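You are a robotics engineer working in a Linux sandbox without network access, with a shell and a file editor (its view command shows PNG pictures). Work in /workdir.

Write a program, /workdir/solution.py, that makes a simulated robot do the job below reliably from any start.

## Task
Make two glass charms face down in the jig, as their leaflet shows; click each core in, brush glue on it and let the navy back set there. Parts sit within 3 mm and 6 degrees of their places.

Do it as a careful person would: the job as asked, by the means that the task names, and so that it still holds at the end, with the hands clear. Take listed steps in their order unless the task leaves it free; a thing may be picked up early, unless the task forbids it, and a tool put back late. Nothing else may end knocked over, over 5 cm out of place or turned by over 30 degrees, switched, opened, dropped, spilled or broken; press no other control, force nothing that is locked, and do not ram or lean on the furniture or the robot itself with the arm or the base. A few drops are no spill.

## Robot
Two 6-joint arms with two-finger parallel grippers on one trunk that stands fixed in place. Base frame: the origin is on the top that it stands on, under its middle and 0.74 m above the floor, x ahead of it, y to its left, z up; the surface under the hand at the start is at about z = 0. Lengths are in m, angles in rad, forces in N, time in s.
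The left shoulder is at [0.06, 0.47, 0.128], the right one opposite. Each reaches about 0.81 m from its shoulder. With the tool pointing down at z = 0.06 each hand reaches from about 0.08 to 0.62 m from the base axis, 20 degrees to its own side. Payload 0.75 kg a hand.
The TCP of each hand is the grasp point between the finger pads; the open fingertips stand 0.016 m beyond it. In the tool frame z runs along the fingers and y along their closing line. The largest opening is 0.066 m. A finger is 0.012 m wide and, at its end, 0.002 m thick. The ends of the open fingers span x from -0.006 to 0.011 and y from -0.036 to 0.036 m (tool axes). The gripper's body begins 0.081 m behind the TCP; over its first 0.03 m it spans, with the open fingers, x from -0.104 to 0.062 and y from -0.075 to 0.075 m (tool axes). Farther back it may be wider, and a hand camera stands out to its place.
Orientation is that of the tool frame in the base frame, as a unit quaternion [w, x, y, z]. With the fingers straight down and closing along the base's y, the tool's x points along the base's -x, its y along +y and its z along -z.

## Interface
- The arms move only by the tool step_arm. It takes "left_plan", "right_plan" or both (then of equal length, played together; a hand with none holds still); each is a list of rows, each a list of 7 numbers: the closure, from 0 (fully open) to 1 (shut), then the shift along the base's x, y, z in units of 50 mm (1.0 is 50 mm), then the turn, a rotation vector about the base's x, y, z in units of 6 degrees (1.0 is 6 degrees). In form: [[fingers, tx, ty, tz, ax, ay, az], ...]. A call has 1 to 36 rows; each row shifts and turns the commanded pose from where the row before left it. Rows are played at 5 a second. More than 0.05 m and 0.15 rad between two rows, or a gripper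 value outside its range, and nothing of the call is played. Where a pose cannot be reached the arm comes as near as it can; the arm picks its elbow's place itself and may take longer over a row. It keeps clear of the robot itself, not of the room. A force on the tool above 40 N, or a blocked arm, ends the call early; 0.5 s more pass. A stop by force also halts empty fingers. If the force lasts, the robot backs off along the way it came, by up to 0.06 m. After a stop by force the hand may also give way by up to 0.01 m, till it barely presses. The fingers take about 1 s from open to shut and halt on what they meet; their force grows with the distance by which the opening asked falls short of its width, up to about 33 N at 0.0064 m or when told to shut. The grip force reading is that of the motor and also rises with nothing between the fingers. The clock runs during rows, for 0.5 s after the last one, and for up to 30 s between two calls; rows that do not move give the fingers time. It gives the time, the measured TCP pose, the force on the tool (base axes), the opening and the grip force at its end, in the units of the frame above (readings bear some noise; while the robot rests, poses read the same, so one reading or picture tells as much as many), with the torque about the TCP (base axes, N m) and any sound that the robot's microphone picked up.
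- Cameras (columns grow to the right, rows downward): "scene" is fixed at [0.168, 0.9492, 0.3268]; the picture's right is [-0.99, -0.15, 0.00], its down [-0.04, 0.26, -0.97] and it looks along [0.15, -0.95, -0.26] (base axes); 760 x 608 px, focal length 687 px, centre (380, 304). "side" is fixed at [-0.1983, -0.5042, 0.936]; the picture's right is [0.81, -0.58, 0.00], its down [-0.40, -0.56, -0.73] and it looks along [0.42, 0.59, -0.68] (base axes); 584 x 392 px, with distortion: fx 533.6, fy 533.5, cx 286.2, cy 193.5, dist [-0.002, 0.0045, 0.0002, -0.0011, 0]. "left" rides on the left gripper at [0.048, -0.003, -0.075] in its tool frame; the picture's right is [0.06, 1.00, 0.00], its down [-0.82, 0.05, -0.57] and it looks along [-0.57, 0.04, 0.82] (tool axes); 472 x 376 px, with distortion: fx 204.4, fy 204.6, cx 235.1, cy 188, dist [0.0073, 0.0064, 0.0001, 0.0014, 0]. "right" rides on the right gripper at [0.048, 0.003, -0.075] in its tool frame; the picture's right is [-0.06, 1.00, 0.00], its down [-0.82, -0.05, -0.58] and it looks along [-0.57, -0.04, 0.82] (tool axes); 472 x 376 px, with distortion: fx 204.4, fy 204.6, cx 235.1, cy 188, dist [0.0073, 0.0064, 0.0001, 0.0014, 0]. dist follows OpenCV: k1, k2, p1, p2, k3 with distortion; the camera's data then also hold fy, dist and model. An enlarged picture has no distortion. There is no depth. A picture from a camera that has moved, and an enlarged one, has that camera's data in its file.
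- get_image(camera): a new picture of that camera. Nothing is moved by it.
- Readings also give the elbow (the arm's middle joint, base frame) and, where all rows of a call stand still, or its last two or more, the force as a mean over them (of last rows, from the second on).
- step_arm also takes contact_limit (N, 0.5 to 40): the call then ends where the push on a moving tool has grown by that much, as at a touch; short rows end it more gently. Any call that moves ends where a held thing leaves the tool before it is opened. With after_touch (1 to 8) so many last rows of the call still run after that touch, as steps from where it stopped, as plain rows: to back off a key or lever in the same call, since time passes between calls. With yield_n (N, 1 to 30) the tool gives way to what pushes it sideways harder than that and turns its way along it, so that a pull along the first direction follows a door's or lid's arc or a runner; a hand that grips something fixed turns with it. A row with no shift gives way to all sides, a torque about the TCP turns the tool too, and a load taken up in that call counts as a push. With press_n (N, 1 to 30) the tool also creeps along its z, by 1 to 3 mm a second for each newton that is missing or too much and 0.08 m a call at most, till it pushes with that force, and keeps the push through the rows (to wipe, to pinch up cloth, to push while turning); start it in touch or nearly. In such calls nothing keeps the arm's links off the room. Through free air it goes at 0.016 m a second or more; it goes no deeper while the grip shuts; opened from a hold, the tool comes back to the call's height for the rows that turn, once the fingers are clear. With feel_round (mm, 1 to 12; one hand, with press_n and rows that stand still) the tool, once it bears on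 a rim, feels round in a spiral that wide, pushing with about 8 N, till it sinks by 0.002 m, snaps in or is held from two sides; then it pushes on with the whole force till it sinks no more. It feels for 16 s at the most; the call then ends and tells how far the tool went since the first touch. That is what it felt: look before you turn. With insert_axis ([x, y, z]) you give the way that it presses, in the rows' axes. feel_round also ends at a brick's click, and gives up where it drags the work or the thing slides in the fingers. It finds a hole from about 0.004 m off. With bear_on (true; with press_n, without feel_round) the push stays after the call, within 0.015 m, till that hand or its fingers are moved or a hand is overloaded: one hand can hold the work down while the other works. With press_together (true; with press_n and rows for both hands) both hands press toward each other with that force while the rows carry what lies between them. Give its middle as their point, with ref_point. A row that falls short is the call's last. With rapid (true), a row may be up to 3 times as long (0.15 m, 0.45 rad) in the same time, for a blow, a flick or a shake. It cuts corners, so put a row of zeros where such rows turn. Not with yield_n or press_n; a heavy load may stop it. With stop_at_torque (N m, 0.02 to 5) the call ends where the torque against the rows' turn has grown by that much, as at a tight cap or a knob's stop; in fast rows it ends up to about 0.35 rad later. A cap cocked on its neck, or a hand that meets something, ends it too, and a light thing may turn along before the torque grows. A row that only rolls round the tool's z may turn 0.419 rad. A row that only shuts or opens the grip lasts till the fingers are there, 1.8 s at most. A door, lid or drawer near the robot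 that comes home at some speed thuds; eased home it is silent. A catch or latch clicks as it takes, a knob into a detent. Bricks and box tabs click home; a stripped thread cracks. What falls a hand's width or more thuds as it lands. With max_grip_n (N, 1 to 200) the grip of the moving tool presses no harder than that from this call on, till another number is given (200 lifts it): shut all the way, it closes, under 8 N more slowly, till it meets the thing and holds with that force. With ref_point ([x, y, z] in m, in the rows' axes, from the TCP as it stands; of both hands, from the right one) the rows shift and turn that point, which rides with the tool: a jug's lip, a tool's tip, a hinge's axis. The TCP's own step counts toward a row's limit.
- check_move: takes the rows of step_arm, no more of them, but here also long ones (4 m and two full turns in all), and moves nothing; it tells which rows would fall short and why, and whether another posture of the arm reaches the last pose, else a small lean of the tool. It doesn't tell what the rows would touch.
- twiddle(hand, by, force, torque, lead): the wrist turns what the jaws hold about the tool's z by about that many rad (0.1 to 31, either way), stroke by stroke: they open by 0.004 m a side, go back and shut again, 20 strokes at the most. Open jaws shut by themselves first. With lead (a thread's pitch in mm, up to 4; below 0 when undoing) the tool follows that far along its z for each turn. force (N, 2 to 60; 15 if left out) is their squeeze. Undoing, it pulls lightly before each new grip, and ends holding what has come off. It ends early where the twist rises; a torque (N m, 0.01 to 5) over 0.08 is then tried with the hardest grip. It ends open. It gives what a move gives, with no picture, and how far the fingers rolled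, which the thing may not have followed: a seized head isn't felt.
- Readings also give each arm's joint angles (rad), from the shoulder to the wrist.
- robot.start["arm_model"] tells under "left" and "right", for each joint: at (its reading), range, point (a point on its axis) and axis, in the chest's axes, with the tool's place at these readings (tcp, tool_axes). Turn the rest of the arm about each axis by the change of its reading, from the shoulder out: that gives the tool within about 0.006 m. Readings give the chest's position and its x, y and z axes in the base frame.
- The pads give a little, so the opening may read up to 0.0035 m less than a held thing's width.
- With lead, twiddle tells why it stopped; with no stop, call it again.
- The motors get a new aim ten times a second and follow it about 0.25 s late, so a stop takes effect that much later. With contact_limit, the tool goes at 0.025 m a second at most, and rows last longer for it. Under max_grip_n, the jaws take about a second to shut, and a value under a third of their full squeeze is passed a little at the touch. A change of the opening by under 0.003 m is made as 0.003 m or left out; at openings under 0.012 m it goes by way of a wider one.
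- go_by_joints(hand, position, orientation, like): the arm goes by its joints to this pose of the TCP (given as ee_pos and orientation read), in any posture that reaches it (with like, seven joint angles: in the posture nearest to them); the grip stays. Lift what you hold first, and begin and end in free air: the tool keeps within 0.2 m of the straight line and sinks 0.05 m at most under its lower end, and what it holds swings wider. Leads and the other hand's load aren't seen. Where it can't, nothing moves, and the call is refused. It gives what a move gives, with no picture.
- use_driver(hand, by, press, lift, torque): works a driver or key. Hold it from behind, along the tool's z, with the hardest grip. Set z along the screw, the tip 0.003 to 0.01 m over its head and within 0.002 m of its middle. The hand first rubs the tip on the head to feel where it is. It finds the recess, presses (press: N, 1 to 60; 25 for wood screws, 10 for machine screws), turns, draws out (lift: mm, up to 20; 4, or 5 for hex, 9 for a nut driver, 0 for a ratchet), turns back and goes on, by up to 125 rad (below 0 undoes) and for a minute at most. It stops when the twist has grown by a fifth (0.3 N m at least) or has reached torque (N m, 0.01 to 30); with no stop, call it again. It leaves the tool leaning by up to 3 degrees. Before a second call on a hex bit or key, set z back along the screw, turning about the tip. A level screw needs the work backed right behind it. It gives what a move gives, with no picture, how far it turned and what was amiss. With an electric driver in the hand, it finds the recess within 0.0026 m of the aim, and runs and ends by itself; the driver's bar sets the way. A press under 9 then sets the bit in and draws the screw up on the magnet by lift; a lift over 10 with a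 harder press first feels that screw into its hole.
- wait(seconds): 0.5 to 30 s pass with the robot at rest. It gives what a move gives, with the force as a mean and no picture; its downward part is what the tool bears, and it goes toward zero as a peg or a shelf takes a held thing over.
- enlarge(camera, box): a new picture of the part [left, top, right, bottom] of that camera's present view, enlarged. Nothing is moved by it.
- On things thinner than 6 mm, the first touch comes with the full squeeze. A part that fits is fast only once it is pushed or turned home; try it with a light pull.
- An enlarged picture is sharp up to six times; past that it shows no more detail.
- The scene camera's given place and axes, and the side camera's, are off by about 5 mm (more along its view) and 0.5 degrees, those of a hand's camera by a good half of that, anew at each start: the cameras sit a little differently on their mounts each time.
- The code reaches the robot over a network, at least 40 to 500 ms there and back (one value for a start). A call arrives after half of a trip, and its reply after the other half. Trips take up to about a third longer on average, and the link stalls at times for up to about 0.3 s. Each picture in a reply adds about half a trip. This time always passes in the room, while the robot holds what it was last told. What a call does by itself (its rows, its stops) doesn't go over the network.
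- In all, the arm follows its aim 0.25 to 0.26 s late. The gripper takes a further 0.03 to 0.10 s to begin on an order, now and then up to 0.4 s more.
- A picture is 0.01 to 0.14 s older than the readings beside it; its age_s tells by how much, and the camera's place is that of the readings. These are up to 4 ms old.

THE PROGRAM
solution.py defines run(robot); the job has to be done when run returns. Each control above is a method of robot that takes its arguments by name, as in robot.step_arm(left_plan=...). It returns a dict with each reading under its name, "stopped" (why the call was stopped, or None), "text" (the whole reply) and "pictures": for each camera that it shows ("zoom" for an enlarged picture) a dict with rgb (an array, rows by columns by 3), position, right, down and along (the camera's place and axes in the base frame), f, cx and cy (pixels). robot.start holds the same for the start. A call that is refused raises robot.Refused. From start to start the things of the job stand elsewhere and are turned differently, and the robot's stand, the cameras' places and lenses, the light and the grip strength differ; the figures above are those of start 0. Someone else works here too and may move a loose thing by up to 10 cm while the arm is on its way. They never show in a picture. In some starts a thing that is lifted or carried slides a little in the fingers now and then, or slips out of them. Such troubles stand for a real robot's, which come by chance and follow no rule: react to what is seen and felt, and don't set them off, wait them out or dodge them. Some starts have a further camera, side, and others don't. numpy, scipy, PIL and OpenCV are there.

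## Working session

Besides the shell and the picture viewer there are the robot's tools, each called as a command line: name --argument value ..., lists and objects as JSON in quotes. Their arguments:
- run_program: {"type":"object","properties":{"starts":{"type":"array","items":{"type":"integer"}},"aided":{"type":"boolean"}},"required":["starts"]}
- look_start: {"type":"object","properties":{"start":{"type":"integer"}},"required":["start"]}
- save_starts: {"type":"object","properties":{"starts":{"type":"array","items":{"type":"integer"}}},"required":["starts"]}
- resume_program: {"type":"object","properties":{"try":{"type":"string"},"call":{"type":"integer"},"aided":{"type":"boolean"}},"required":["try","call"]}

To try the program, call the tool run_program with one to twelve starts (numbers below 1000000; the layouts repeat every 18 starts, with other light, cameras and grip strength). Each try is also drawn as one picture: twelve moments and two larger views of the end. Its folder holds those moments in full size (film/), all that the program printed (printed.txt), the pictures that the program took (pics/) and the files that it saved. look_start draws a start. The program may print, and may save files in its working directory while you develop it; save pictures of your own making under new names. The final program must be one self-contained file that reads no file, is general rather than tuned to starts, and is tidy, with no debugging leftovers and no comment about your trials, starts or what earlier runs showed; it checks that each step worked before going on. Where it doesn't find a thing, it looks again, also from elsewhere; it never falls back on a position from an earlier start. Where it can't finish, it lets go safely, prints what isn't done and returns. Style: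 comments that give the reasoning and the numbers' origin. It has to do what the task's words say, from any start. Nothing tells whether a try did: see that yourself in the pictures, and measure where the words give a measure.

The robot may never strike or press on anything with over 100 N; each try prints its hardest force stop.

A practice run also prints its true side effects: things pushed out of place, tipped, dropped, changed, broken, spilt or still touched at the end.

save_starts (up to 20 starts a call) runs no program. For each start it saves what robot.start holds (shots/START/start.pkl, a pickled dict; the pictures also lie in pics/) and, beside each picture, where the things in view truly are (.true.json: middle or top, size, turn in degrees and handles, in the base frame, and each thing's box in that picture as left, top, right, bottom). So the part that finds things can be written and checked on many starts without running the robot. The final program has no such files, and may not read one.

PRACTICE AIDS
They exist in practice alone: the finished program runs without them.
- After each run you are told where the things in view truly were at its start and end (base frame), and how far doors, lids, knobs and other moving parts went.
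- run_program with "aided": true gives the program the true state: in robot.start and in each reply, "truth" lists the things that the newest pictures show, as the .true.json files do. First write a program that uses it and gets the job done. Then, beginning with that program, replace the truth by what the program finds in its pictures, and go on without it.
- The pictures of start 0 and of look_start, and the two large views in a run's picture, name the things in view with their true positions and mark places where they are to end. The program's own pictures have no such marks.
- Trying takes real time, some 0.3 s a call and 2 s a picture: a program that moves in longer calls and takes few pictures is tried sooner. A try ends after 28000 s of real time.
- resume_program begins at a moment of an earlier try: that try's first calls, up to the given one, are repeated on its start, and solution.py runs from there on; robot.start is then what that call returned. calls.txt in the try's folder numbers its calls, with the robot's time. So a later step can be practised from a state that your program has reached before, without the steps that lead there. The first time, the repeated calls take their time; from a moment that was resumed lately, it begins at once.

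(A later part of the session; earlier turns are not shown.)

View /workdir/view/scenes0.png

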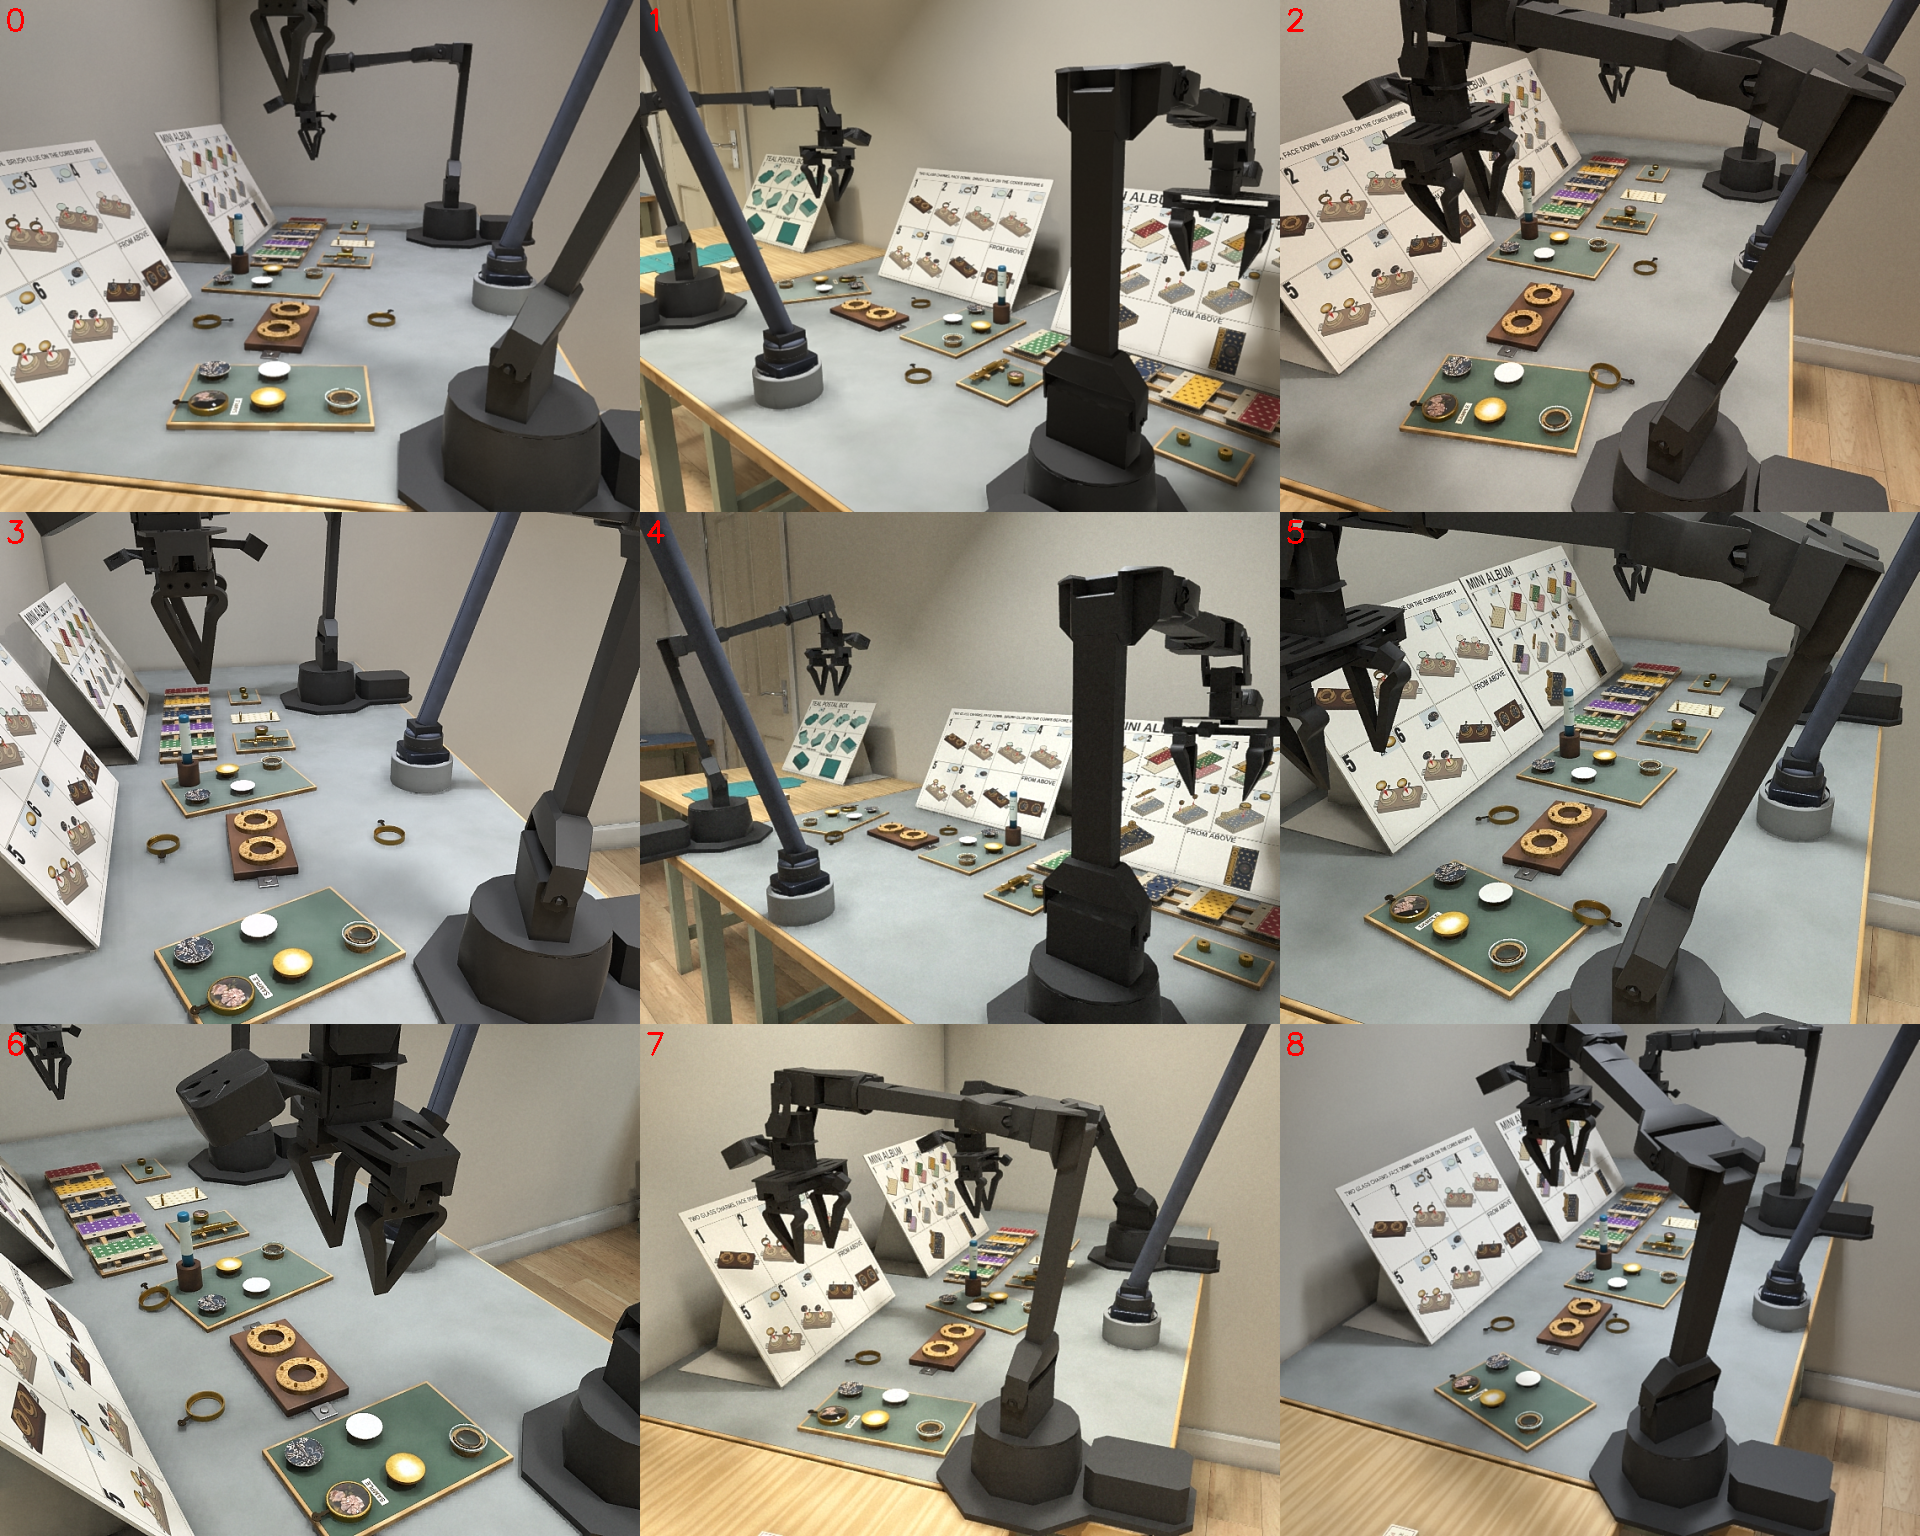

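View /workdir/view/scenes1.png

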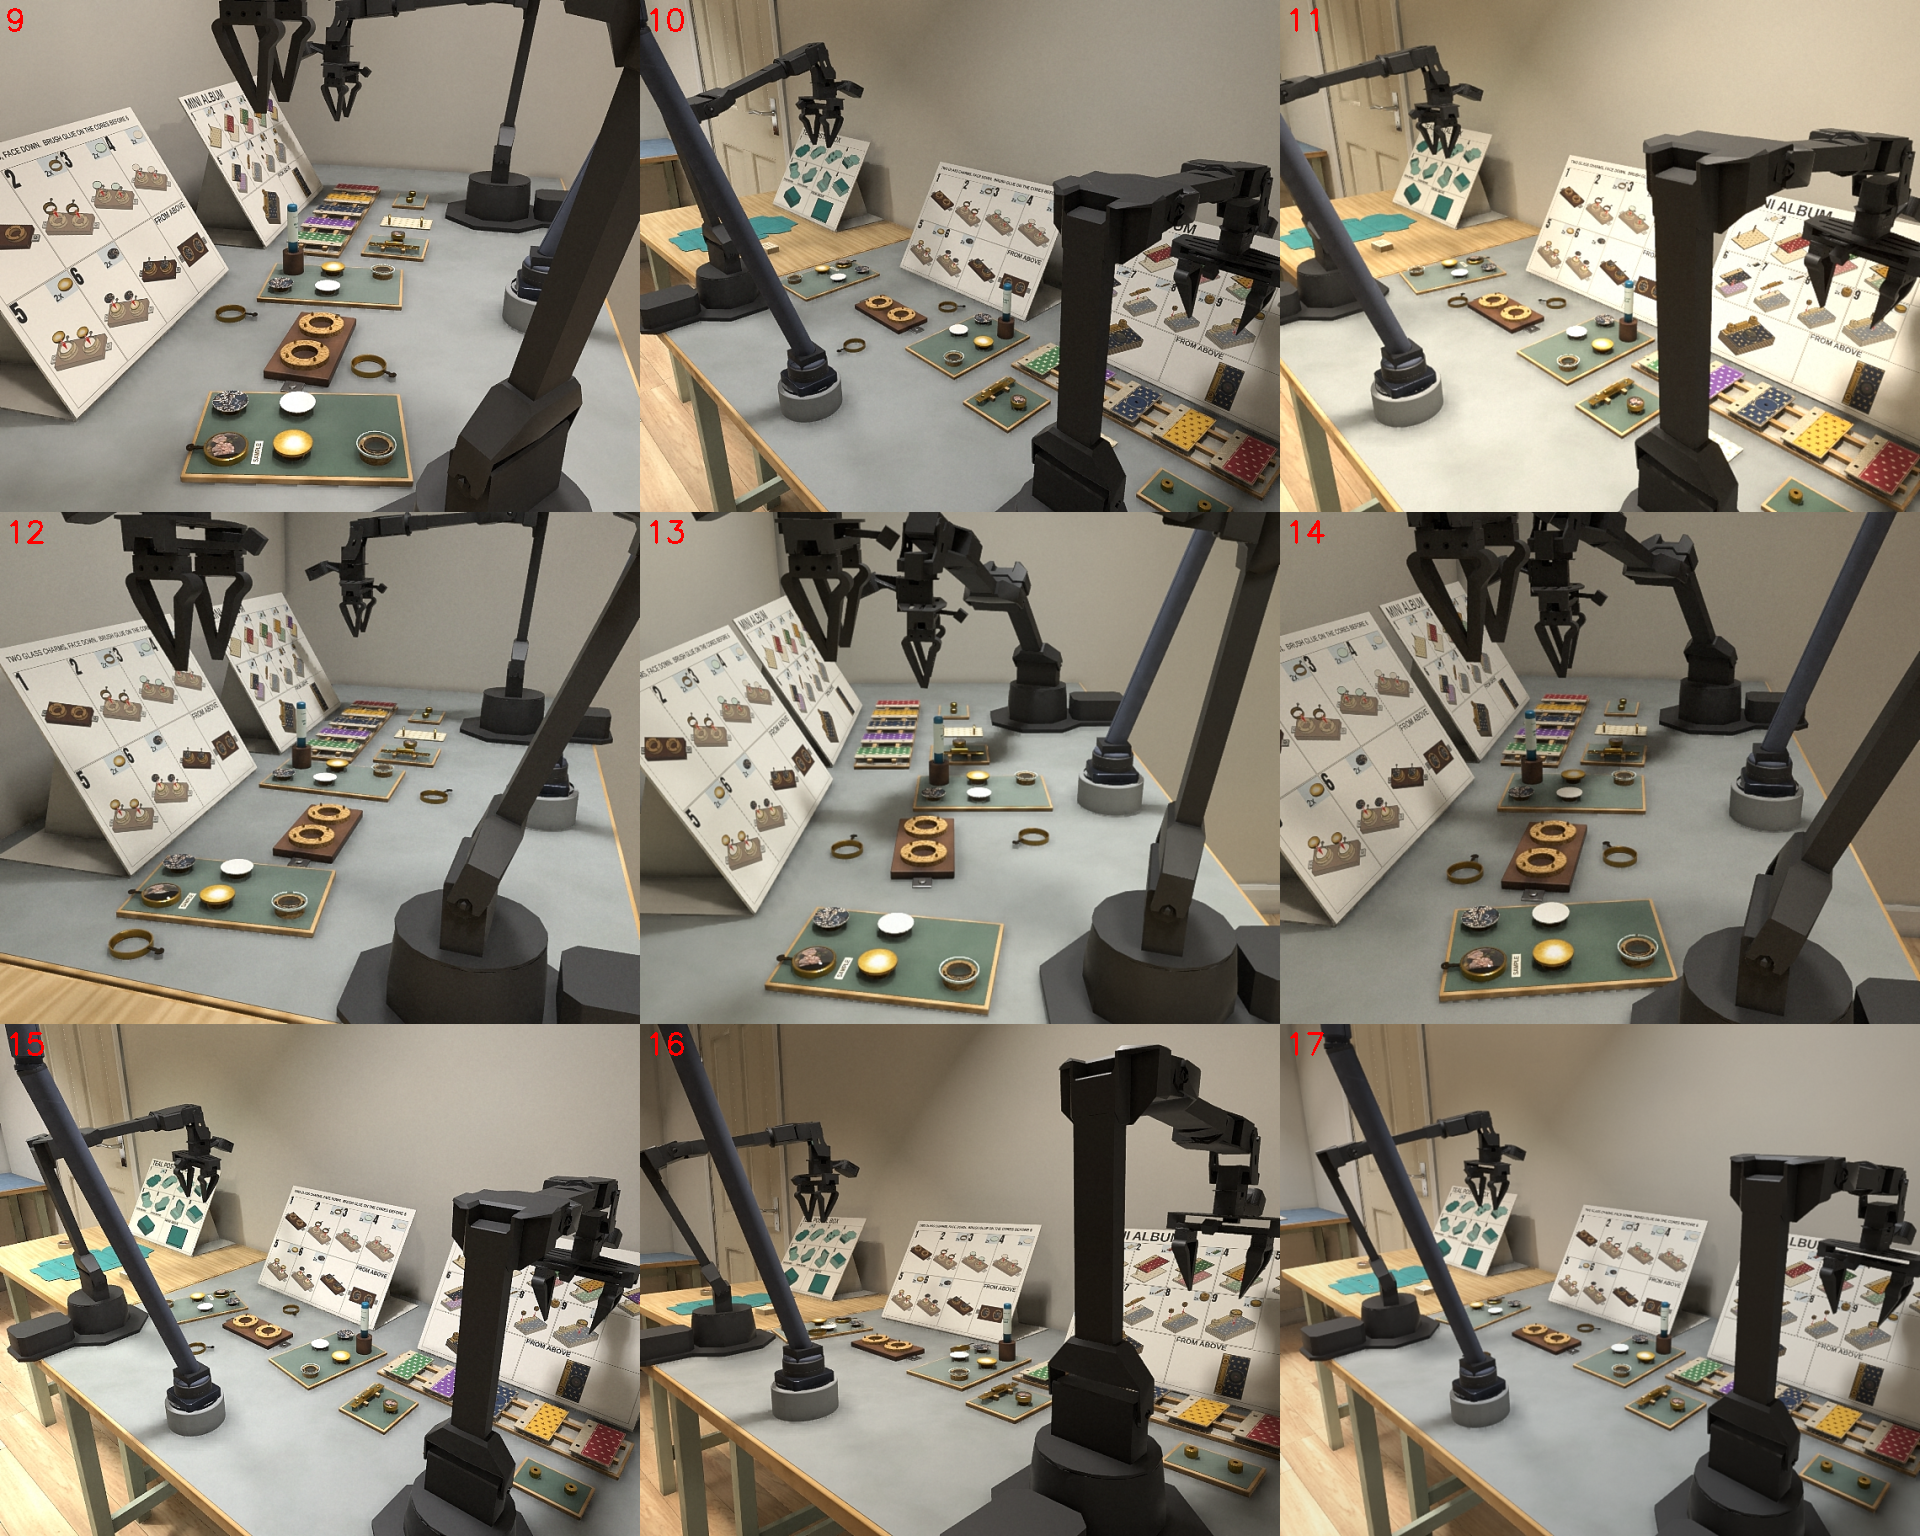

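```bash
cd /workdir; cat > solution.py <<'E'
import numpy as np
def proj(p,P):
    d=np.array(P)-p['position']
    z=d@p['along']
    return np.array([p['cx']+p['f']*(d@p['right'])/z,p['cy']+p['f']*(d@p['down'])/z]),z
def run(robot):
    s=robot.start
    print(s.get('truth'))
    p=s['pictures']['scene']
    if p['position'][1]<0:
        for box in ([320,230,520,400],[335,240,430,315],[410,245,505,320],[320,300,415,375],[400,310,495,385]):
            r=robot.enlarge(camera='scene',box=box)
            print(r['text'], r['pictures']['zoom']['rgb'].shape)
    else:
        for P,w in (([0.3,0.17,0.02],0.1),([0.3,0.35,0.02],0.12),([0.3,-0.04,0.04],0.12),([0.55,0.2,0.13],0.15)):
            (u,v),z=proj(p,P); h=w*p['f']/z
            box=[max(0,u-h),max(0,v-h*.8),min(760,u+h),min(608,v+h*.8)]
            r=robot.enlarge(camera='scene',box=[int(b) for b in box])
            print(r['text'], r['pictures']['zoom']['rgb'].shape)
E
```

```text
(no output)
```

run_program --starts '[4,6]' --aided true

```text
start 4: the program ran to its end; ended at 3 s after 5 calls; force stops 0; side effects: none; picture: runs/003_start4/film.png
truly, at the start (base frame, m): brass bezel middle [0.219, 0.258, 0.006], turned 138.0 degrees; glass cabochon middle [0.237, 0.388, 0.018], turned -72.0 degrees; picture disc middle [0.335, 0.345, 0.019], turned -72.0 degrees; navy card back middle [0.403, 0.367, 0.019], turned -72.0 degrees; brass bezel middle [0.441, 0.119, 0.004], turned -45.0 degrees; glass cabochon middle [0.311, -0.063, 0.018], turned -89.0 degrees; picture disc middle [0.39, 0.009, 0.019], turned -89.0 degrees; navy card back middle [0.462, 0.01, 0.019], turned -89.0 degrees; inked core middle [0.314, 0.412, 0.02], turned -72.0 degrees; inked core middle [0.391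, -0.061, 0.02], turned -89.0 degrees; album page middle [0.425, -0.463, 0.017], turned -90.0 degrees; album page middle [0.425, -0.551, 0.017], turned -90.0 degrees; album front cover middle [0.425, -0.375, 0.018], turned -90.0 degrees; page board middle [0.425, -0.375, 0.008], turned -90.0 degrees; nut board middle [0.295, -0.525, 0.004], turned -90.0 degrees; album back cover middle [0.285, -0.375, 0.012], turned -90.0 degrees
truly, at the end (base frame, m): brass bezel middle [0.219, 0.258, 0.006], turned 138.0 degrees; glass cabochon middle [0.237, 0.388, 0.018], turned -72.0 degrees; picture disc middle [0.335, 0.345, 0.019], turned -72.0 degrees; navy card back middle [0.403, 0.367, 0.019], turned -72.0 degrees; brass bezel middle [0.441, 0.119, 0.004], turned -45.0 degrees; glass cabochon middle [0.311, -0.063, 0.018], turned -89.0 degrees; picture disc middle [0.39, 0.009, 0.019], turned -89.0 degrees; navy card back middle [0.462, 0.01, 0.019], turned -89.0 degrees; inked core middle [0.314, 0.412, 0.02], turned -72.0 degrees; inked core middle [0.391, -0.061, 0.02], turned -89.0 degrees; album page middle [0.425, -0.463, 0.017], turned -90.0 degrees; album page middle [0.425, -0.551, 0.017], turned -90.0 degrees; album front cover middle [0.425, -0.375, 0.018], turned -90.0 degrees; page board middle [0.425, -0.375, 0.008], turned -90.0 degrees; nut board middle [0.295, -0.525, 0.004], turned -90.0 degrees; album back cover middle [0.285, -0.375, 0.012], turned -90.0 degrees
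t': 12, 'foot_top_z': [-0.005, 0.017]}, {'name': 'glass cabochon', 'centre': [0.237, 0.388, 0.018], 'size': [0.038, 0.038, 0.007], 'yaw': -72.0, 'tilt': 0, 'foot_top_z': [0.014, 0.021]}, {'name': 'picture disc', 'centre': [0.335, 0.345, 0.019], 'size': [0.038, 0.038, 0.001], 'yaw': -72.0, 'tilt': 0, 'foot_top_z': [0.018, 0.019]}, {'name': 'navy card back', 'centre': [0.403, 0.367, 0.019], 'size': [0.038, 0.038, 0.001], 'yaw': -72.0, 'tilt': 0, 'foot_top_z': [0.018, 0.019]}, {'name': 'brass bezel', 'centre': [0.441, 0.119, 0.004], 'size': [0.043, 0.062, 0.008], 'yaw': -45.0, 'tilt': 0, 'foot_top_z': [0.0, 0.008]}, {'name': 'glass cabochon', 'centre': [0.311, -0.063, 0.018], 'size': [0.038, 0.038, 0.007], 'yaw': -89.0, 'tilt': 0, 'foot_top_z': [0.014, 0.021]}, {'name': 'picture disc', 'centre': [0.39, 0.009, 0.019], 'size': [0.038, 0.038, 0.001], 'yaw': -89.0, 'tilt': 0, 'foot_top_z': [0.018, 0.019]}, {'name': 'navy card back', 'centre': [0.462, 0.01, 0.019], 'size': [0.038, 0.038, 0.001], 'yaw': -89.0, 'tilt': 0, 'foot_top_z': [0.018, 0.019]}, {'name': 'inked core', 'centre': [0.314, 0.412, 0.02], 'size': [0.038, 0.038, 0.003], 'yaw': -72.0, 'tilt': 0, 'foot_top_z': [0.018, 0.021]}, {'name': 'inked core', 'centre': [0.391, -0.061, 0.02], 'size': [0.038, 0.038, 0.003], 'yaw': -89.0, 'tilt': 0, 'foot_top_z': [0.018, 0.021]}, {'name': 'album page', 'centre': [0.425, -0.463, 0.017], 'size': [0.058, 0.1, 0.002], 'yaw': -90.0, 'tilt': 0, 'foot_top_z': [0.016, 0.019]}, {'name': 'album page', 'centre': [0.425, -0.551, 0.017], 'size': [0.058, 0.1, 0.002], 'yaw': -90.0, 'tilt': 0, 'foot_top_z': [0.016, 0.019]}, {'name': 'album front cover', 'centre': [0.425, -0.375, 0.018], 'size': [0.058, 0.1, 0.003], 'yaw': -90.0, 'tilt': 0, 'foot_top_z': [0.016, 0.019]}, {'name': 'page board', 'centre':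 [0.425, -0.375, 0.008], 'size': [0.44, 0.1, 0.016], 'yaw': -90.0, 'tilt': 0, 'foot_top_z': [0.0, 0.016]}, {'name': 'nut board', 'centre': [0.295, -0.525, 0.004], 'size': [0.1, 0.07, 0.008], 'yaw': -90.0, 'tilt': 0, 'foot_top_z': [0.0, 0.008]}, {'name': 'album back cover', 'centre': [0.285, -0.375, 0.012], 'size': [0.058, 0.1, 0.024], 'yaw': -90.0, 'tilt': 0, 'foot_top_z': [0.0, 0.024]}]
3.58 times; it has an f, cx and cy of its own (608, 760, 3)
8.00 times; it has an f, cx and cy of its own (608, 760, 3)
8.00 times; it has an f, cx and cy of its own (608, 760, 3)
8.00 times; it has an f, cx and cy of its own (608, 760, 3)
8.00 times; it has an f, cx and cy of its own (608, 760, 3)

start 6: the program ran to its end; ended at 1 s after 4 calls; force stops 0; side effects: none; picture: runs/003_start6/film.png
truly, at the start (base frame, m): brass bezel middle [0.405, 0.185, 0.004], turned -65.0 degrees; glass cabochon middle [0.187, 0.374, 0.018], turned -88.0 degrees; picture disc middle [0.269, 0.307, 0.019], turned -88.0 degrees; navy card back middle [0.341, 0.309, 0.019], turned -88.0 degrees; brass bezel middle [0.379, -0.065, 0.008], turned -175.0 degrees; glass cabochon middle [0.18, -0.086, 0.018], turned -80.0 degrees; picture disc middle [0.247, -0.004, 0.019], turned -80.0 degrees; navy card back middle [0.318, 0.009, 0.019], turned -80.0 degrees; inked core middle [0.267, 0.377, 0.02], turned -88.0 degrees; inked core middle [0.259, -0.073, 0.02], turned -80.0 degrees; album page middle [0.375, -0.463, 0.017], turned -90.0 degrees; album page middle [0.375, -0.551, 0.017], turned -90.0 degrees; album front cover middle [0.375, -0.375, 0.018], turned -90.0 degrees; album leaflet middle [0.559, -0.375, 0.133], turned -90.0 degrees; page board middle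 [0.375, -0.375, 0.008], turned -90.0 degrees; nut board middle [0.245, -0.525, 0.004], turned -90.0 degrees
truly, at the end (base frame, m): brass bezel middle [0.405, 0.185, 0.004], turned -65.0 degrees; glass cabochon middle [0.187, 0.374, 0.018], turned -88.0 degrees; picture disc middle [0.269, 0.307, 0.019], turned -88.0 degrees; navy card back middle [0.341, 0.309, 0.019], turned -88.0 degrees; brass bezel middle [0.379, -0.065, 0.008], turned -175.0 degrees; glass cabochon middle [0.18, -0.086, 0.018], turned -80.0 degrees; picture disc middle [0.247, -0.004, 0.019], turned -80.0 degrees; navy card back middle [0.318, 0.009, 0.019], turned -80.0 degrees; inked core middle [0.267, 0.377, 0.02], turned -88.0 degrees; inked core middle [0.259, -0.073, 0.02], turned -80.0 degrees; album page middle [0.375, -0.463, 0.017], turned -90.0 degrees; album page middle [0.375, -0.551, 0.017], turned -90.0 degrees; album front cover middle [0.375, -0.375, 0.018], turned -90.0 degrees; album leaflet middle [0.559, -0.375, 0.133], turned -90.0 degrees; page board middle [0.375, -0.375, 0.008], turned -90.0 degrees; nut board middle [0.245, -0.525, 0.004], turned -90.0 degrees
85, 0.004], 'size': [0.043, 0.062, 0.008], 'yaw': -65.0, 'tilt': 0, 'foot_top_z': [0.0, 0.008]}, {'name': 'glass cabochon', 'centre': [0.187, 0.374, 0.018], 'size': [0.038, 0.038, 0.007], 'yaw': -88.0, 'tilt': 0, 'foot_top_z': [0.014, 0.021]}, {'name': 'picture disc', 'centre': [0.269, 0.307, 0.019], 'size': [0.038, 0.038, 0.001], 'yaw': -88.0, 'tilt': 0, 'foot_top_z': [0.018, 0.019]}, {'name': 'navy card back', 'centre': [0.341, 0.309, 0.019], 'size': [0.038, 0.038, 0.001], 'yaw': -88.0, 'tilt': 0, 'foot_top_z': [0.018, 0.019]}, {'name': 'brass bezel', 'centre': [0.379, -0.065, 0.008], 'size': [0.043, 0.062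, 0.008], 'yaw': -175.0, 'tilt': 12, 'foot_top_z': [0.0, 0.017]}, {'name': 'glass cabochon', 'centre': [0.18, -0.086, 0.018], 'size': [0.038, 0.038, 0.007], 'yaw': -80.0, 'tilt': 0, 'foot_top_z': [0.014, 0.021]}, {'name': 'picture disc', 'centre': [0.247, -0.004, 0.019], 'size': [0.038, 0.038, 0.001], 'yaw': -80.0, 'tilt': 0, 'foot_top_z': [0.018, 0.019]}, {'name': 'navy card back', 'centre': [0.318, 0.009, 0.019], 'size': [0.038, 0.038, 0.001], 'yaw': -80.0, 'tilt': 0, 'foot_top_z': [0.018, 0.019]}, {'name': 'inked core', 'centre': [0.267, 0.377, 0.02], 'size': [0.038, 0.038, 0.003], 'yaw': -88.0, 'tilt': 0, 'foot_top_z': [0.018, 0.021]}, {'name': 'inked core', 'centre': [0.259, -0.073, 0.02], 'size': [0.038, 0.038, 0.003], 'yaw': -80.0, 'tilt': 0, 'foot_top_z': [0.018, 0.021]}, {'name': 'album page', 'centre': [0.375, -0.463, 0.017], 'size': [0.058, 0.1, 0.002], 'yaw': -90.0, 'tilt': 0, 'foot_top_z': [0.016, 0.019]}, {'name': 'album page', 'centre': [0.375, -0.551, 0.017], 'size': [0.058, 0.1, 0.002], 'yaw': -90.0, 'tilt': 0, 'foot_top_z': [0.016, 0.019]}, {'name': 'album front cover', 'centre': [0.375, -0.375, 0.018], 'size': [0.058, 0.1, 0.003], 'yaw': -90.0, 'tilt': 0, 'foot_top_z': [0.016, 0.019]}, {'name': 'album leaflet', 'centre': [0.559, -0.375, 0.133], 'size': [0.42, 0.193, 0.265], 'yaw': -90.0, 'tilt': 0, 'foot_top_z': [0.0, 0.265]}, {'name': 'page board', 'centre': [0.375, -0.375, 0.008], 'size': [0.44, 0.1, 0.016], 'yaw': -90.0, 'tilt': 0, 'foot_top_z': [0.0, 0.016]}, {'name': 'nut board', 'centre': [0.245, -0.525, 0.004], 'size': [0.1, 0.07, 0.008], 'yaw': -90.0, 'tilt': 0, 'foot_top_z': [0.0, 0.008]}]
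3.74 times; it has an f, cx and cy of its own (608, 760, 3)
2.60 times; it has an f, cx and cy of its own (608, 760, 3)
3.68 times; it has an f, cx and cy of its own (608, 760, 3)
1.92 times; it has an f, cx and cy of its own (608, 760, 3)
```

```bash
cd /workdir; ls -R runs/003_start4 runs/003_start6; cat runs/003_start4/calls.txt
```

```text
runs/003_start4:
calls.txt
film
film.png
pics
printed.txt
solution.py

runs/003_start4/film:
00_0s.png
01_0s.png
02_0s.png
03_0s.png
04_0s.png
05_0s.png
06_3s.png
07_3s.png
08_3s.png
09_3s.png
10_3s.png
11_3s.png

runs/003_start4/pics:
000_left.json
000_left.png
000_right.json
000_right.png
000_scene.json
000_scene.png
000_side.json
000_side.png
001_zoom.json
001_zoom.png
002_zoom.json
002_zoom.png
003_zoom.json
003_zoom.png
004_zoom.json
004_zoom.png
005_zoom.json
005_zoom.png

runs/003_start6:
calls.txt
film
film.png
pics
printed.txt
solution.py

runs/003_start6/film:
00_0s.png
01_0s.png
02_0s.png
03_0s.png
04_0s.png
05_0s.png
06_1s.png
07_1s.png
08_1s.png
09_1s.png
10_1s.png
11_1s.png

runs/003_start6/pics:
000_left.json
000_left.png
000_right.json
000_right.png
000_scene.json
000_scene.png
000_side.json
000_side.png
001_zoom.json
001_zoom.png
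002_zoom.json
002_zoom.png
003_zoom.json
003_zoom.png
004_zoom.json
004_zoom.png
1 0.2 s enlarge
2 0.9 s enlarge
3 1.5 s enlarge
4 2.2 s enlarge
5 2.8 s enlarge
```

View /workdir/runs/003_start4/film.png

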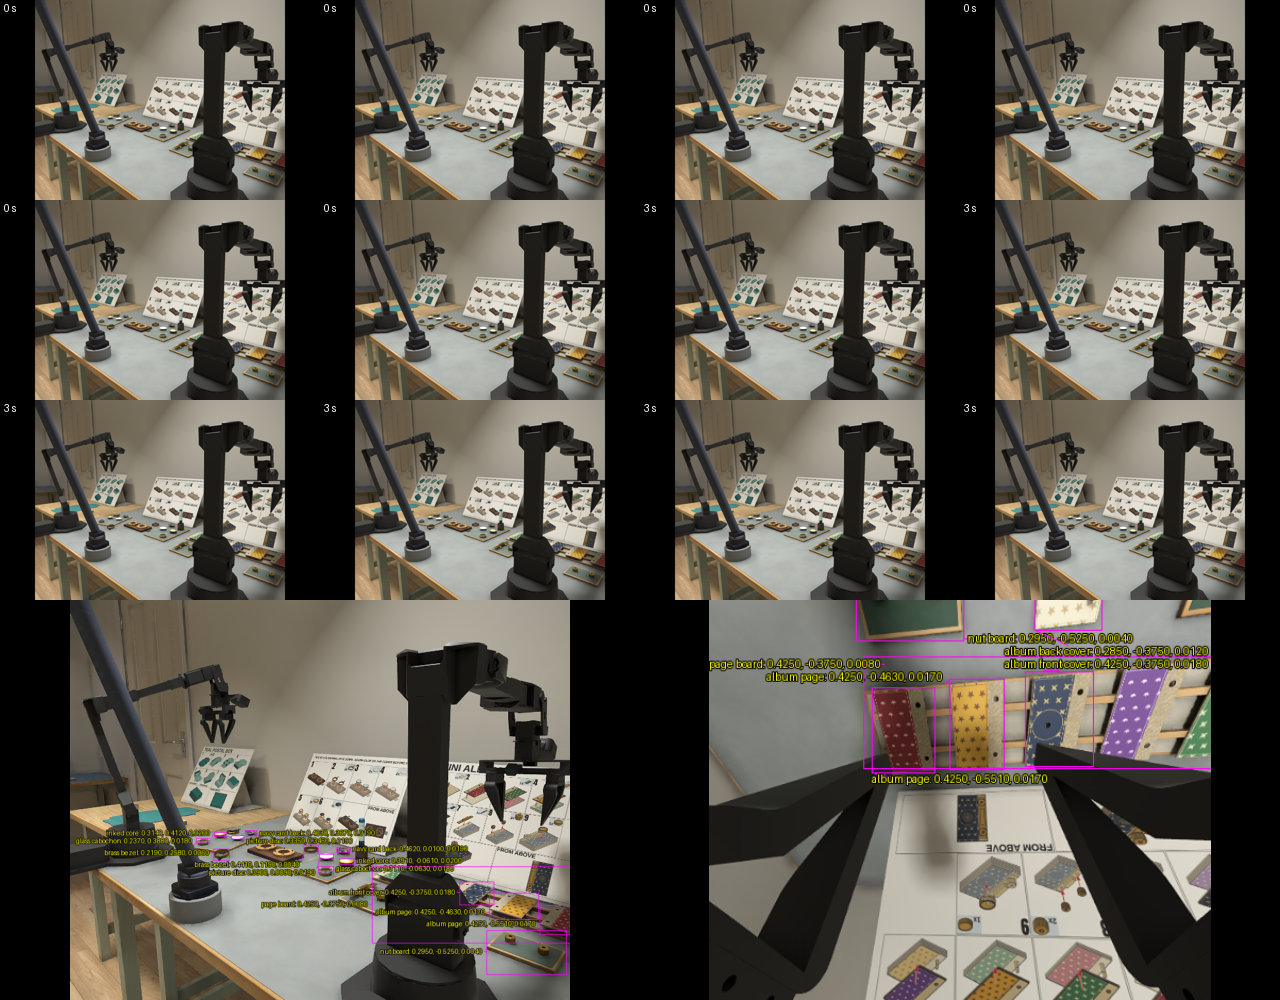

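View /workdir/runs/003_start4/pics/001_zoom.png

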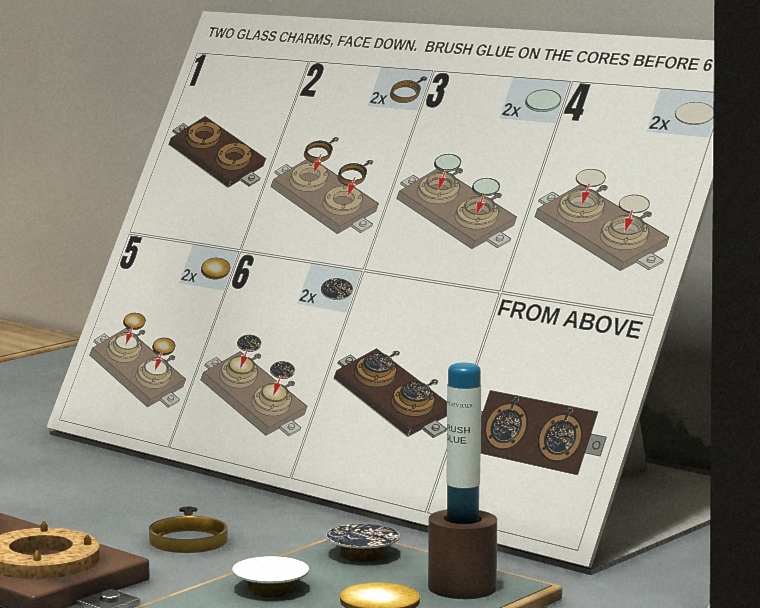

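View /workdir/runs/003_start4/pics/002_zoom.png

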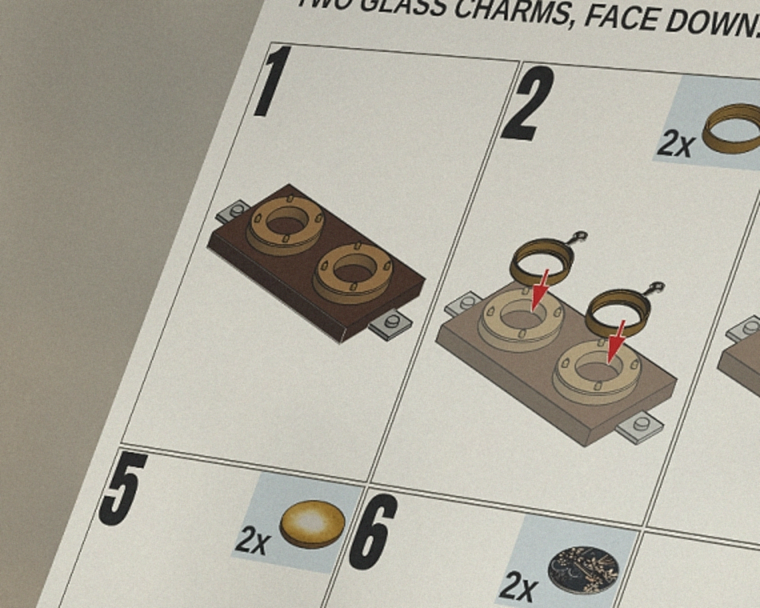

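View /workdir/runs/003_start4/pics/005_zoom.png

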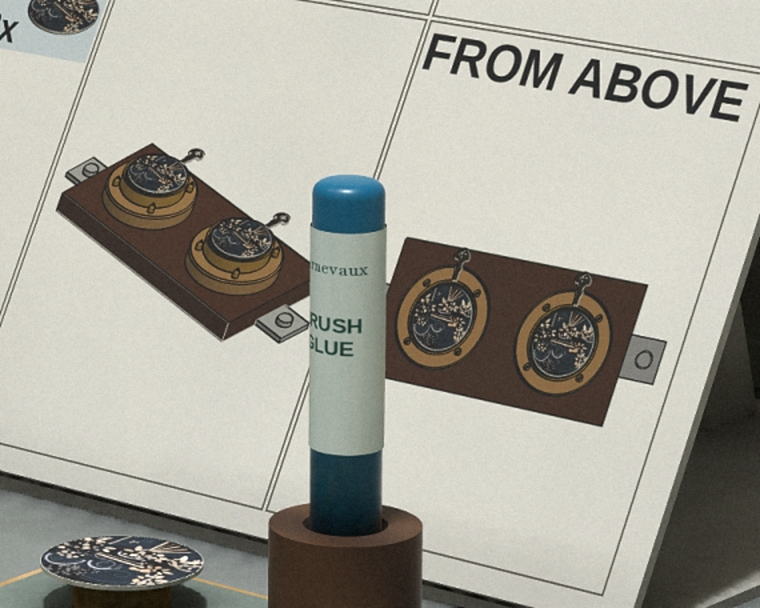

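View /workdir/runs/003_start6/pics/001_zoom.png

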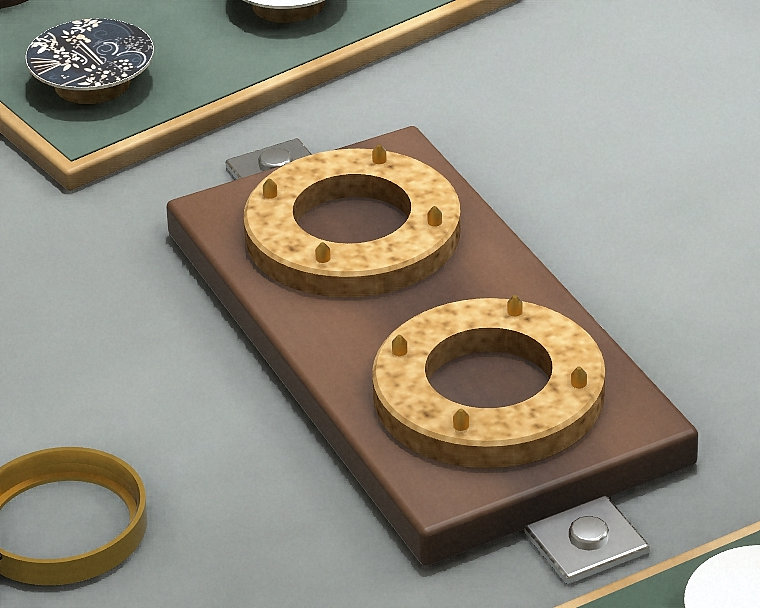

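View /workdir/runs/003_start6/pics/002_zoom.png

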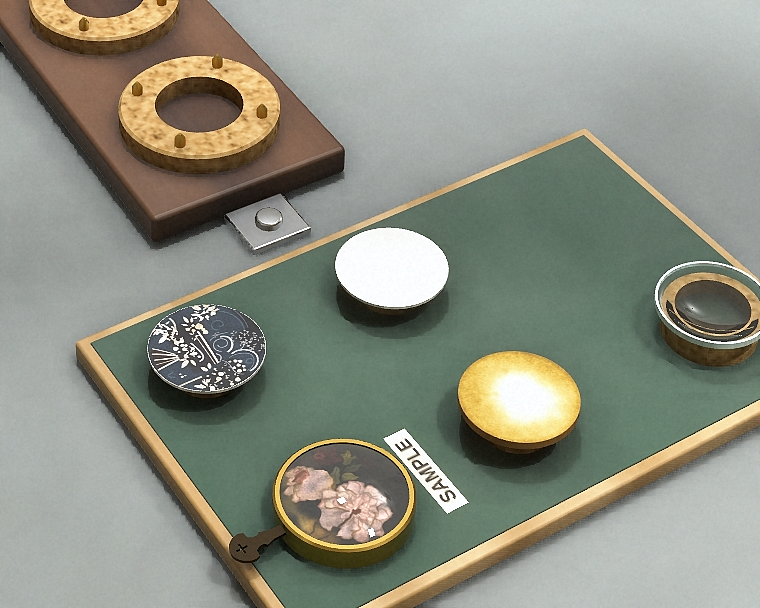

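View /workdir/runs/003_start6/pics/003_zoom.png

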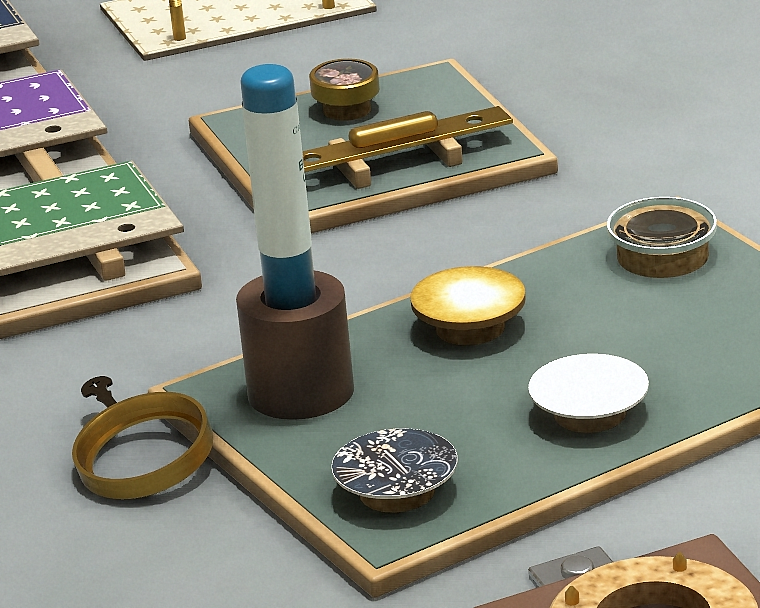

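```bash
cd /workdir; mkdir -p exp; cat > exp/base.py <<'E'
import numpy as np, pickle, cv2
from scipy.spatial.transform import Rotation as Rot
def q2R(q): return Rot.from_quat([q[1],q[2],q[3],q[0]]).as_matrix()
def R2q(R):
    q=Rot.from_matrix(R).as_quat(); return [q[3],q[0],q[1],q[2]]
R0=np.diag([-1.,1,-1])
def ori(yaw,tilt,flip=False):
    R=Rot.from_euler('ZY',[yaw,-tilt],degrees=True).as_matrix()@R0
    return R@np.diag([-1.,-1,1]) if flip else R
class Log:
    def __init__(s,robot):
        s.r=robot; s.log=[('start',{},robot.start)]
        s.last=robot.start
        s.cp={h:np.array(robot.start[h+'_ee_pos']) for h in('left','right')}
        s.cR={h:q2R(robot.start[h+'_orientation']) for h in('left','right')}
        s.f={'left':0.,'right':0.}
    def call(s,name,**k):
        r=getattr(s.r,name)(**k); s.log.append((name,k,r))
        if 'left_ee_pos' in r: s.last=r
        return r
    def save(s): pickle.dump(s.log,open('log.pkl','wb'))
    def move(s,p,R=None,f=None,hand='left',step=0.03,rstep=0.1,hold=0,show=True,**k):
        p=np.array(p,float); R=s.cR[hand] if R is None else R
        if f is not None: s.f[hand]=f
        d=p-s.cp[hand]; w=Rot.from_matrix(R@s.cR[hand].T).as_rotvec()
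        n=int(max(1,np.ceil(np.linalg.norm(d)/step),np.ceil(np.linalg.norm(w)/rstep)))
        row=[s.f[hand]]+list(map(float,d/n/0.05))+list(map(float,w/n/np.radians(6)))
        rows=[row]*n+[[s.f[hand]]+[0]*6]*hold
        while rows:
            r=s.call('step_arm',**{hand+'_plan':rows[:36]},**k); rows=rows[36:]
        s.cp[hand]=p; s.cR[hand]=R
        e=np.array(r[hand+'_ee_pos'])-p
        er=np.degrees(Rot.from_matrix(q2R(r[hand+'_orientation'])@R.T).as_rotvec())
        if show: print(len(s.log)-1,'t',r['time'],'cmd',p.round(4),'err mm',(e*1e3).round(1),'deg',er.round(2),'F',r[hand+'_contact_force'],'gap',r[hand+'_finger_gap'],r[hand+'_gripper_force'],r['stopped'],list(r['pictures']))
        return r
E
cat > exp/e1.py <<'E'
def run(robot):
    L=Log(robot)
    try:
        r=L.move([0.28,0.2,0.2],ori(0,0)); print(r['text']); print(r.keys())
        L.move([0.28,0.2,0.2]); L.move([0.28,0.2,0.2],hold=3)
        r=L.call('get_image',camera='left'); print(r['text'],r.keys())
        L.move([0.28,0.0,0.2],ori(0,0))
        L.move([0.28,0.17,0.1],ori(0,0))
        r=L.call('enlarge',camera='left',box=[118,50,354,238]); print(r['text'],r.keys(),{k:v for k,v in r['pictures']['zoom'].items() if k!='rgb'})
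        for ax in range(3):
            for sgn in (1,-1):
                for i in range(6):
                    d=np.zeros(3); d[ax]=sgn*0.001
                    L.move(L.cp['left']+d)
        L.move([0.28,0.17,0.1],f=0.42,hold=5)
        r=L.call('enlarge',camera='left',box=[157,90,313,214])
        L.move([0.28,0.17,0.1],f=1.0,hold=5)
        r=L.call('enlarge',camera='left',box=[196,120,275,183])
        p=robot.start['pictures']['scene']
        d=np.array(L.last['left_ee_pos'])-p['position']; z=d@p['along']; u=p['cx']+p['f']*(d@p['right'])/z; v=p['cy']+p['f']*(d@p['down'])/z
        L.call('enlarge',camera='scene',box=[int(u-63),int(v-70),int(u+63),int(v+31)])
        L.call('enlarge',camera='scene',box=[int(u-190),int(max(0,v-250)),int(u+190),int(v+54)])
        r=L.call('check_move',left_plan=[[0,4,-5,-1,0,0,0]]); print(r)
    finally:
        L.save()
E
cat exp/base.py exp/e1.py > solution.py
```

```text
(no output)
```

run_program --starts '[0]' --aided true

```text
start 0: the program ran to its end; ended at 43 s after 50 calls; force stops 0; side effects: none; picture: runs/004_start0/film.png
truly, at the start (base frame, m): brass bezel middle [0.447, 0.153, 0.004], turned 99.0 degrees; glass cabochon middle [0.224, 0.382, 0.018], turned -82.0 degrees; picture disc middle [0.313, 0.324, 0.019], turned -82.0 degrees; navy card back middle [0.384, 0.333, 0.019], turned -82.0 degrees; brass bezel middle [0.192, 0.097, 0.004], turned 159.0 degrees; glass cabochon middle [0.33, -0.083, 0.018], turned -93.0 degrees; picture disc middle [0.413, -0.017, 0.019], turned -93.0 degrees; navy card back middle [0.485, -0.02, 0.019], turned -93.0 degrees; inked core middle [0.303, 0.393, 0.02], turned -82.0 degrees; inked core middle [0.41, -0.087, 0.02], turned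 -93.0 degrees; album page middle [0.425, -0.463, 0.017], turned -90.0 degrees; album page middle [0.425, -0.551, 0.017], turned -90.0 degrees; album front cover middle [0.425, -0.375, 0.018], turned -90.0 degrees; page board middle [0.425, -0.375, 0.008], turned -90.0 degrees; nut board middle [0.295, -0.525, 0.004], turned -90.0 degrees; album back cover middle [0.285, -0.375, 0.012], turned -90.0 degrees
truly, at the end (base frame, m): brass bezel middle [0.447, 0.153, 0.004], turned 99.0 degrees; glass cabochon middle [0.224, 0.382, 0.018], turned -82.0 degrees; picture disc middle [0.313, 0.324, 0.019], turned -82.0 degrees; navy card back middle [0.384, 0.333, 0.019], turned -82.0 degrees; brass bezel middle [0.192, 0.097, 0.004], turned 159.0 degrees; glass cabochon middle [0.33, -0.083, 0.018], turned -93.0 degrees; picture disc middle [0.413, -0.017, 0.019], turned -93.0 degrees; navy card back middle [0.485, -0.02, 0.019], turned -93.0 degrees; inked core middle [0.303, 0.393, 0.02], turned -82.0 degrees; inked core middle [0.41, -0.087, 0.02], turned -93.0 degrees; album page middle [0.425, -0.463, 0.017], turned -90.0 degrees; album page middle [0.425, -0.551, 0.017], turned -90.0 degrees; album front cover middle [0.425, -0.375, 0.018], turned -90.0 degrees; left layer board middle [0.303, 0.358, 0.009], turned -82.0 degrees; page board middle [0.425, -0.375, 0.008], turned -90.0 degrees; nut board middle [0.295, -0.525, 0.004], turned -90.0 degrees
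 'left hand would fall short': 'row 1 (row 1: joint 2 at its end (1 is at the shoulder); short by 0.103 m and 0.0 rad; no clear posture reaches the last pose from here)', 'truth': [{'name': 'brass bezel', 'centre': [0.447, 0.153, 0.004], 'size': [0.043, 0.062, 0.008], 'yaw': 99.0, 'tilt': 0, 'foot_top_z': [0.0, 0.008]}, {'name': 'glass cabochon', 'centre': [0.224, 0.382, 0.018], 'size': [0.038, 0.038, 0.007], 'yaw': -82.0, 'tilt': 0, 'foot_top_z': [0.014, 0.021]}, {'name': 'picture disc', 'centre': [0.313, 0.324, 0.019], 'size': [0.038, 0.038, 0.001], 'yaw': -82.0, 'tilt': 0, 'foot_top_z': [0.018, 0.019]}, {'name': 'navy card back', 'centre': [0.384, 0.333, 0.019], 'size': [0.038, 0.038, 0.001], 'yaw': -82.0, 'tilt': 0, 'foot_top_z': [0.018, 0.019]}, {'name': 'brass bezel', 'centre': [0.192, 0.097, 0.004], 'size': [0.043, 0.062, 0.008], 'yaw': 159.0, 'tilt': 0, 'foot_top_z': [0.0, 0.008]}, {'name': 'glass cabochon', 'centre': [0.33, -0.083, 0.018], 'size': [0.038, 0.038, 0.007], 'yaw': -93.0, 'tilt': 0, 'foot_top_z': [0.014, 0.021]}, {'name': 'picture disc', 'centre': [0.413, -0.017, 0.019], 'size': [0.038, 0.038, 0.001], 'yaw': -93.0, 'tilt': 0, 'foot_top_z': [0.018, 0.019]}, {'name': 'navy card back', 'centre': [0.485, -0.02, 0.019], 'size': [0.038, 0.038, 0.001], 'yaw': -93.0, 'tilt': 0, 'foot_top_z': [0.018, 0.019]}, {'name': 'inked core', 'centre': [0.303, 0.393, 0.02], 'size': [0.038, 0.038, 0.003], 'yaw': -82.0, 'tilt': 0, 'foot_top_z': [0.018, 0.021]}, {'name': 'inked core', 'centre': [0.41, -0.087, 0.02], 'size': [0.038, 0.038, 0.003], 'yaw': -93.0, 'tilt': 0, 'foot_top_z': [0.018, 0.021]}, {'name': 'album page', 'centre': [0.425, -0.463, 0.017], 'size': [0.058, 0.1, 0.002], 'yaw': -90.0, 'tilt': 0, 'foot_top_z': [0.016, 0.019]}, {'name': 'album page', 'centre':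 [0.425, -0.551, 0.017], 'size': [0.058, 0.1, 0.002], 'yaw': -90.0, 'tilt': 0, 'foot_top_z': [0.016, 0.019]}, {'name': 'album front cover', 'centre': [0.425, -0.375, 0.018], 'size': [0.058, 0.1, 0.003], 'yaw': -90.0, 'tilt': 0, 'foot_top_z': [0.016, 0.019]}, {'name': 'left layer board', 'centre': [0.303, 0.358, 0.009], 'size': [0.14, 0.215, 0.018], 'yaw': -82.0, 'tilt': 0, 'foot_top_z': [0.0, 0.018]}, {'name': 'page board', 'centre': [0.425, -0.375, 0.008], 'size': [0.44, 0.1, 0.016], 'yaw': -90.0, 'tilt': 0, 'foot_top_z': [0.0, 0.016]}, {'name': 'nut board', 'centre': [0.295, -0.525, 0.004], 'size': [0.1, 0.07, 0.008], 'yaw': -90.0, 'tilt': 0, 'foot_top_z': [0.0, 0.008]}], 'pictures': {}}
```

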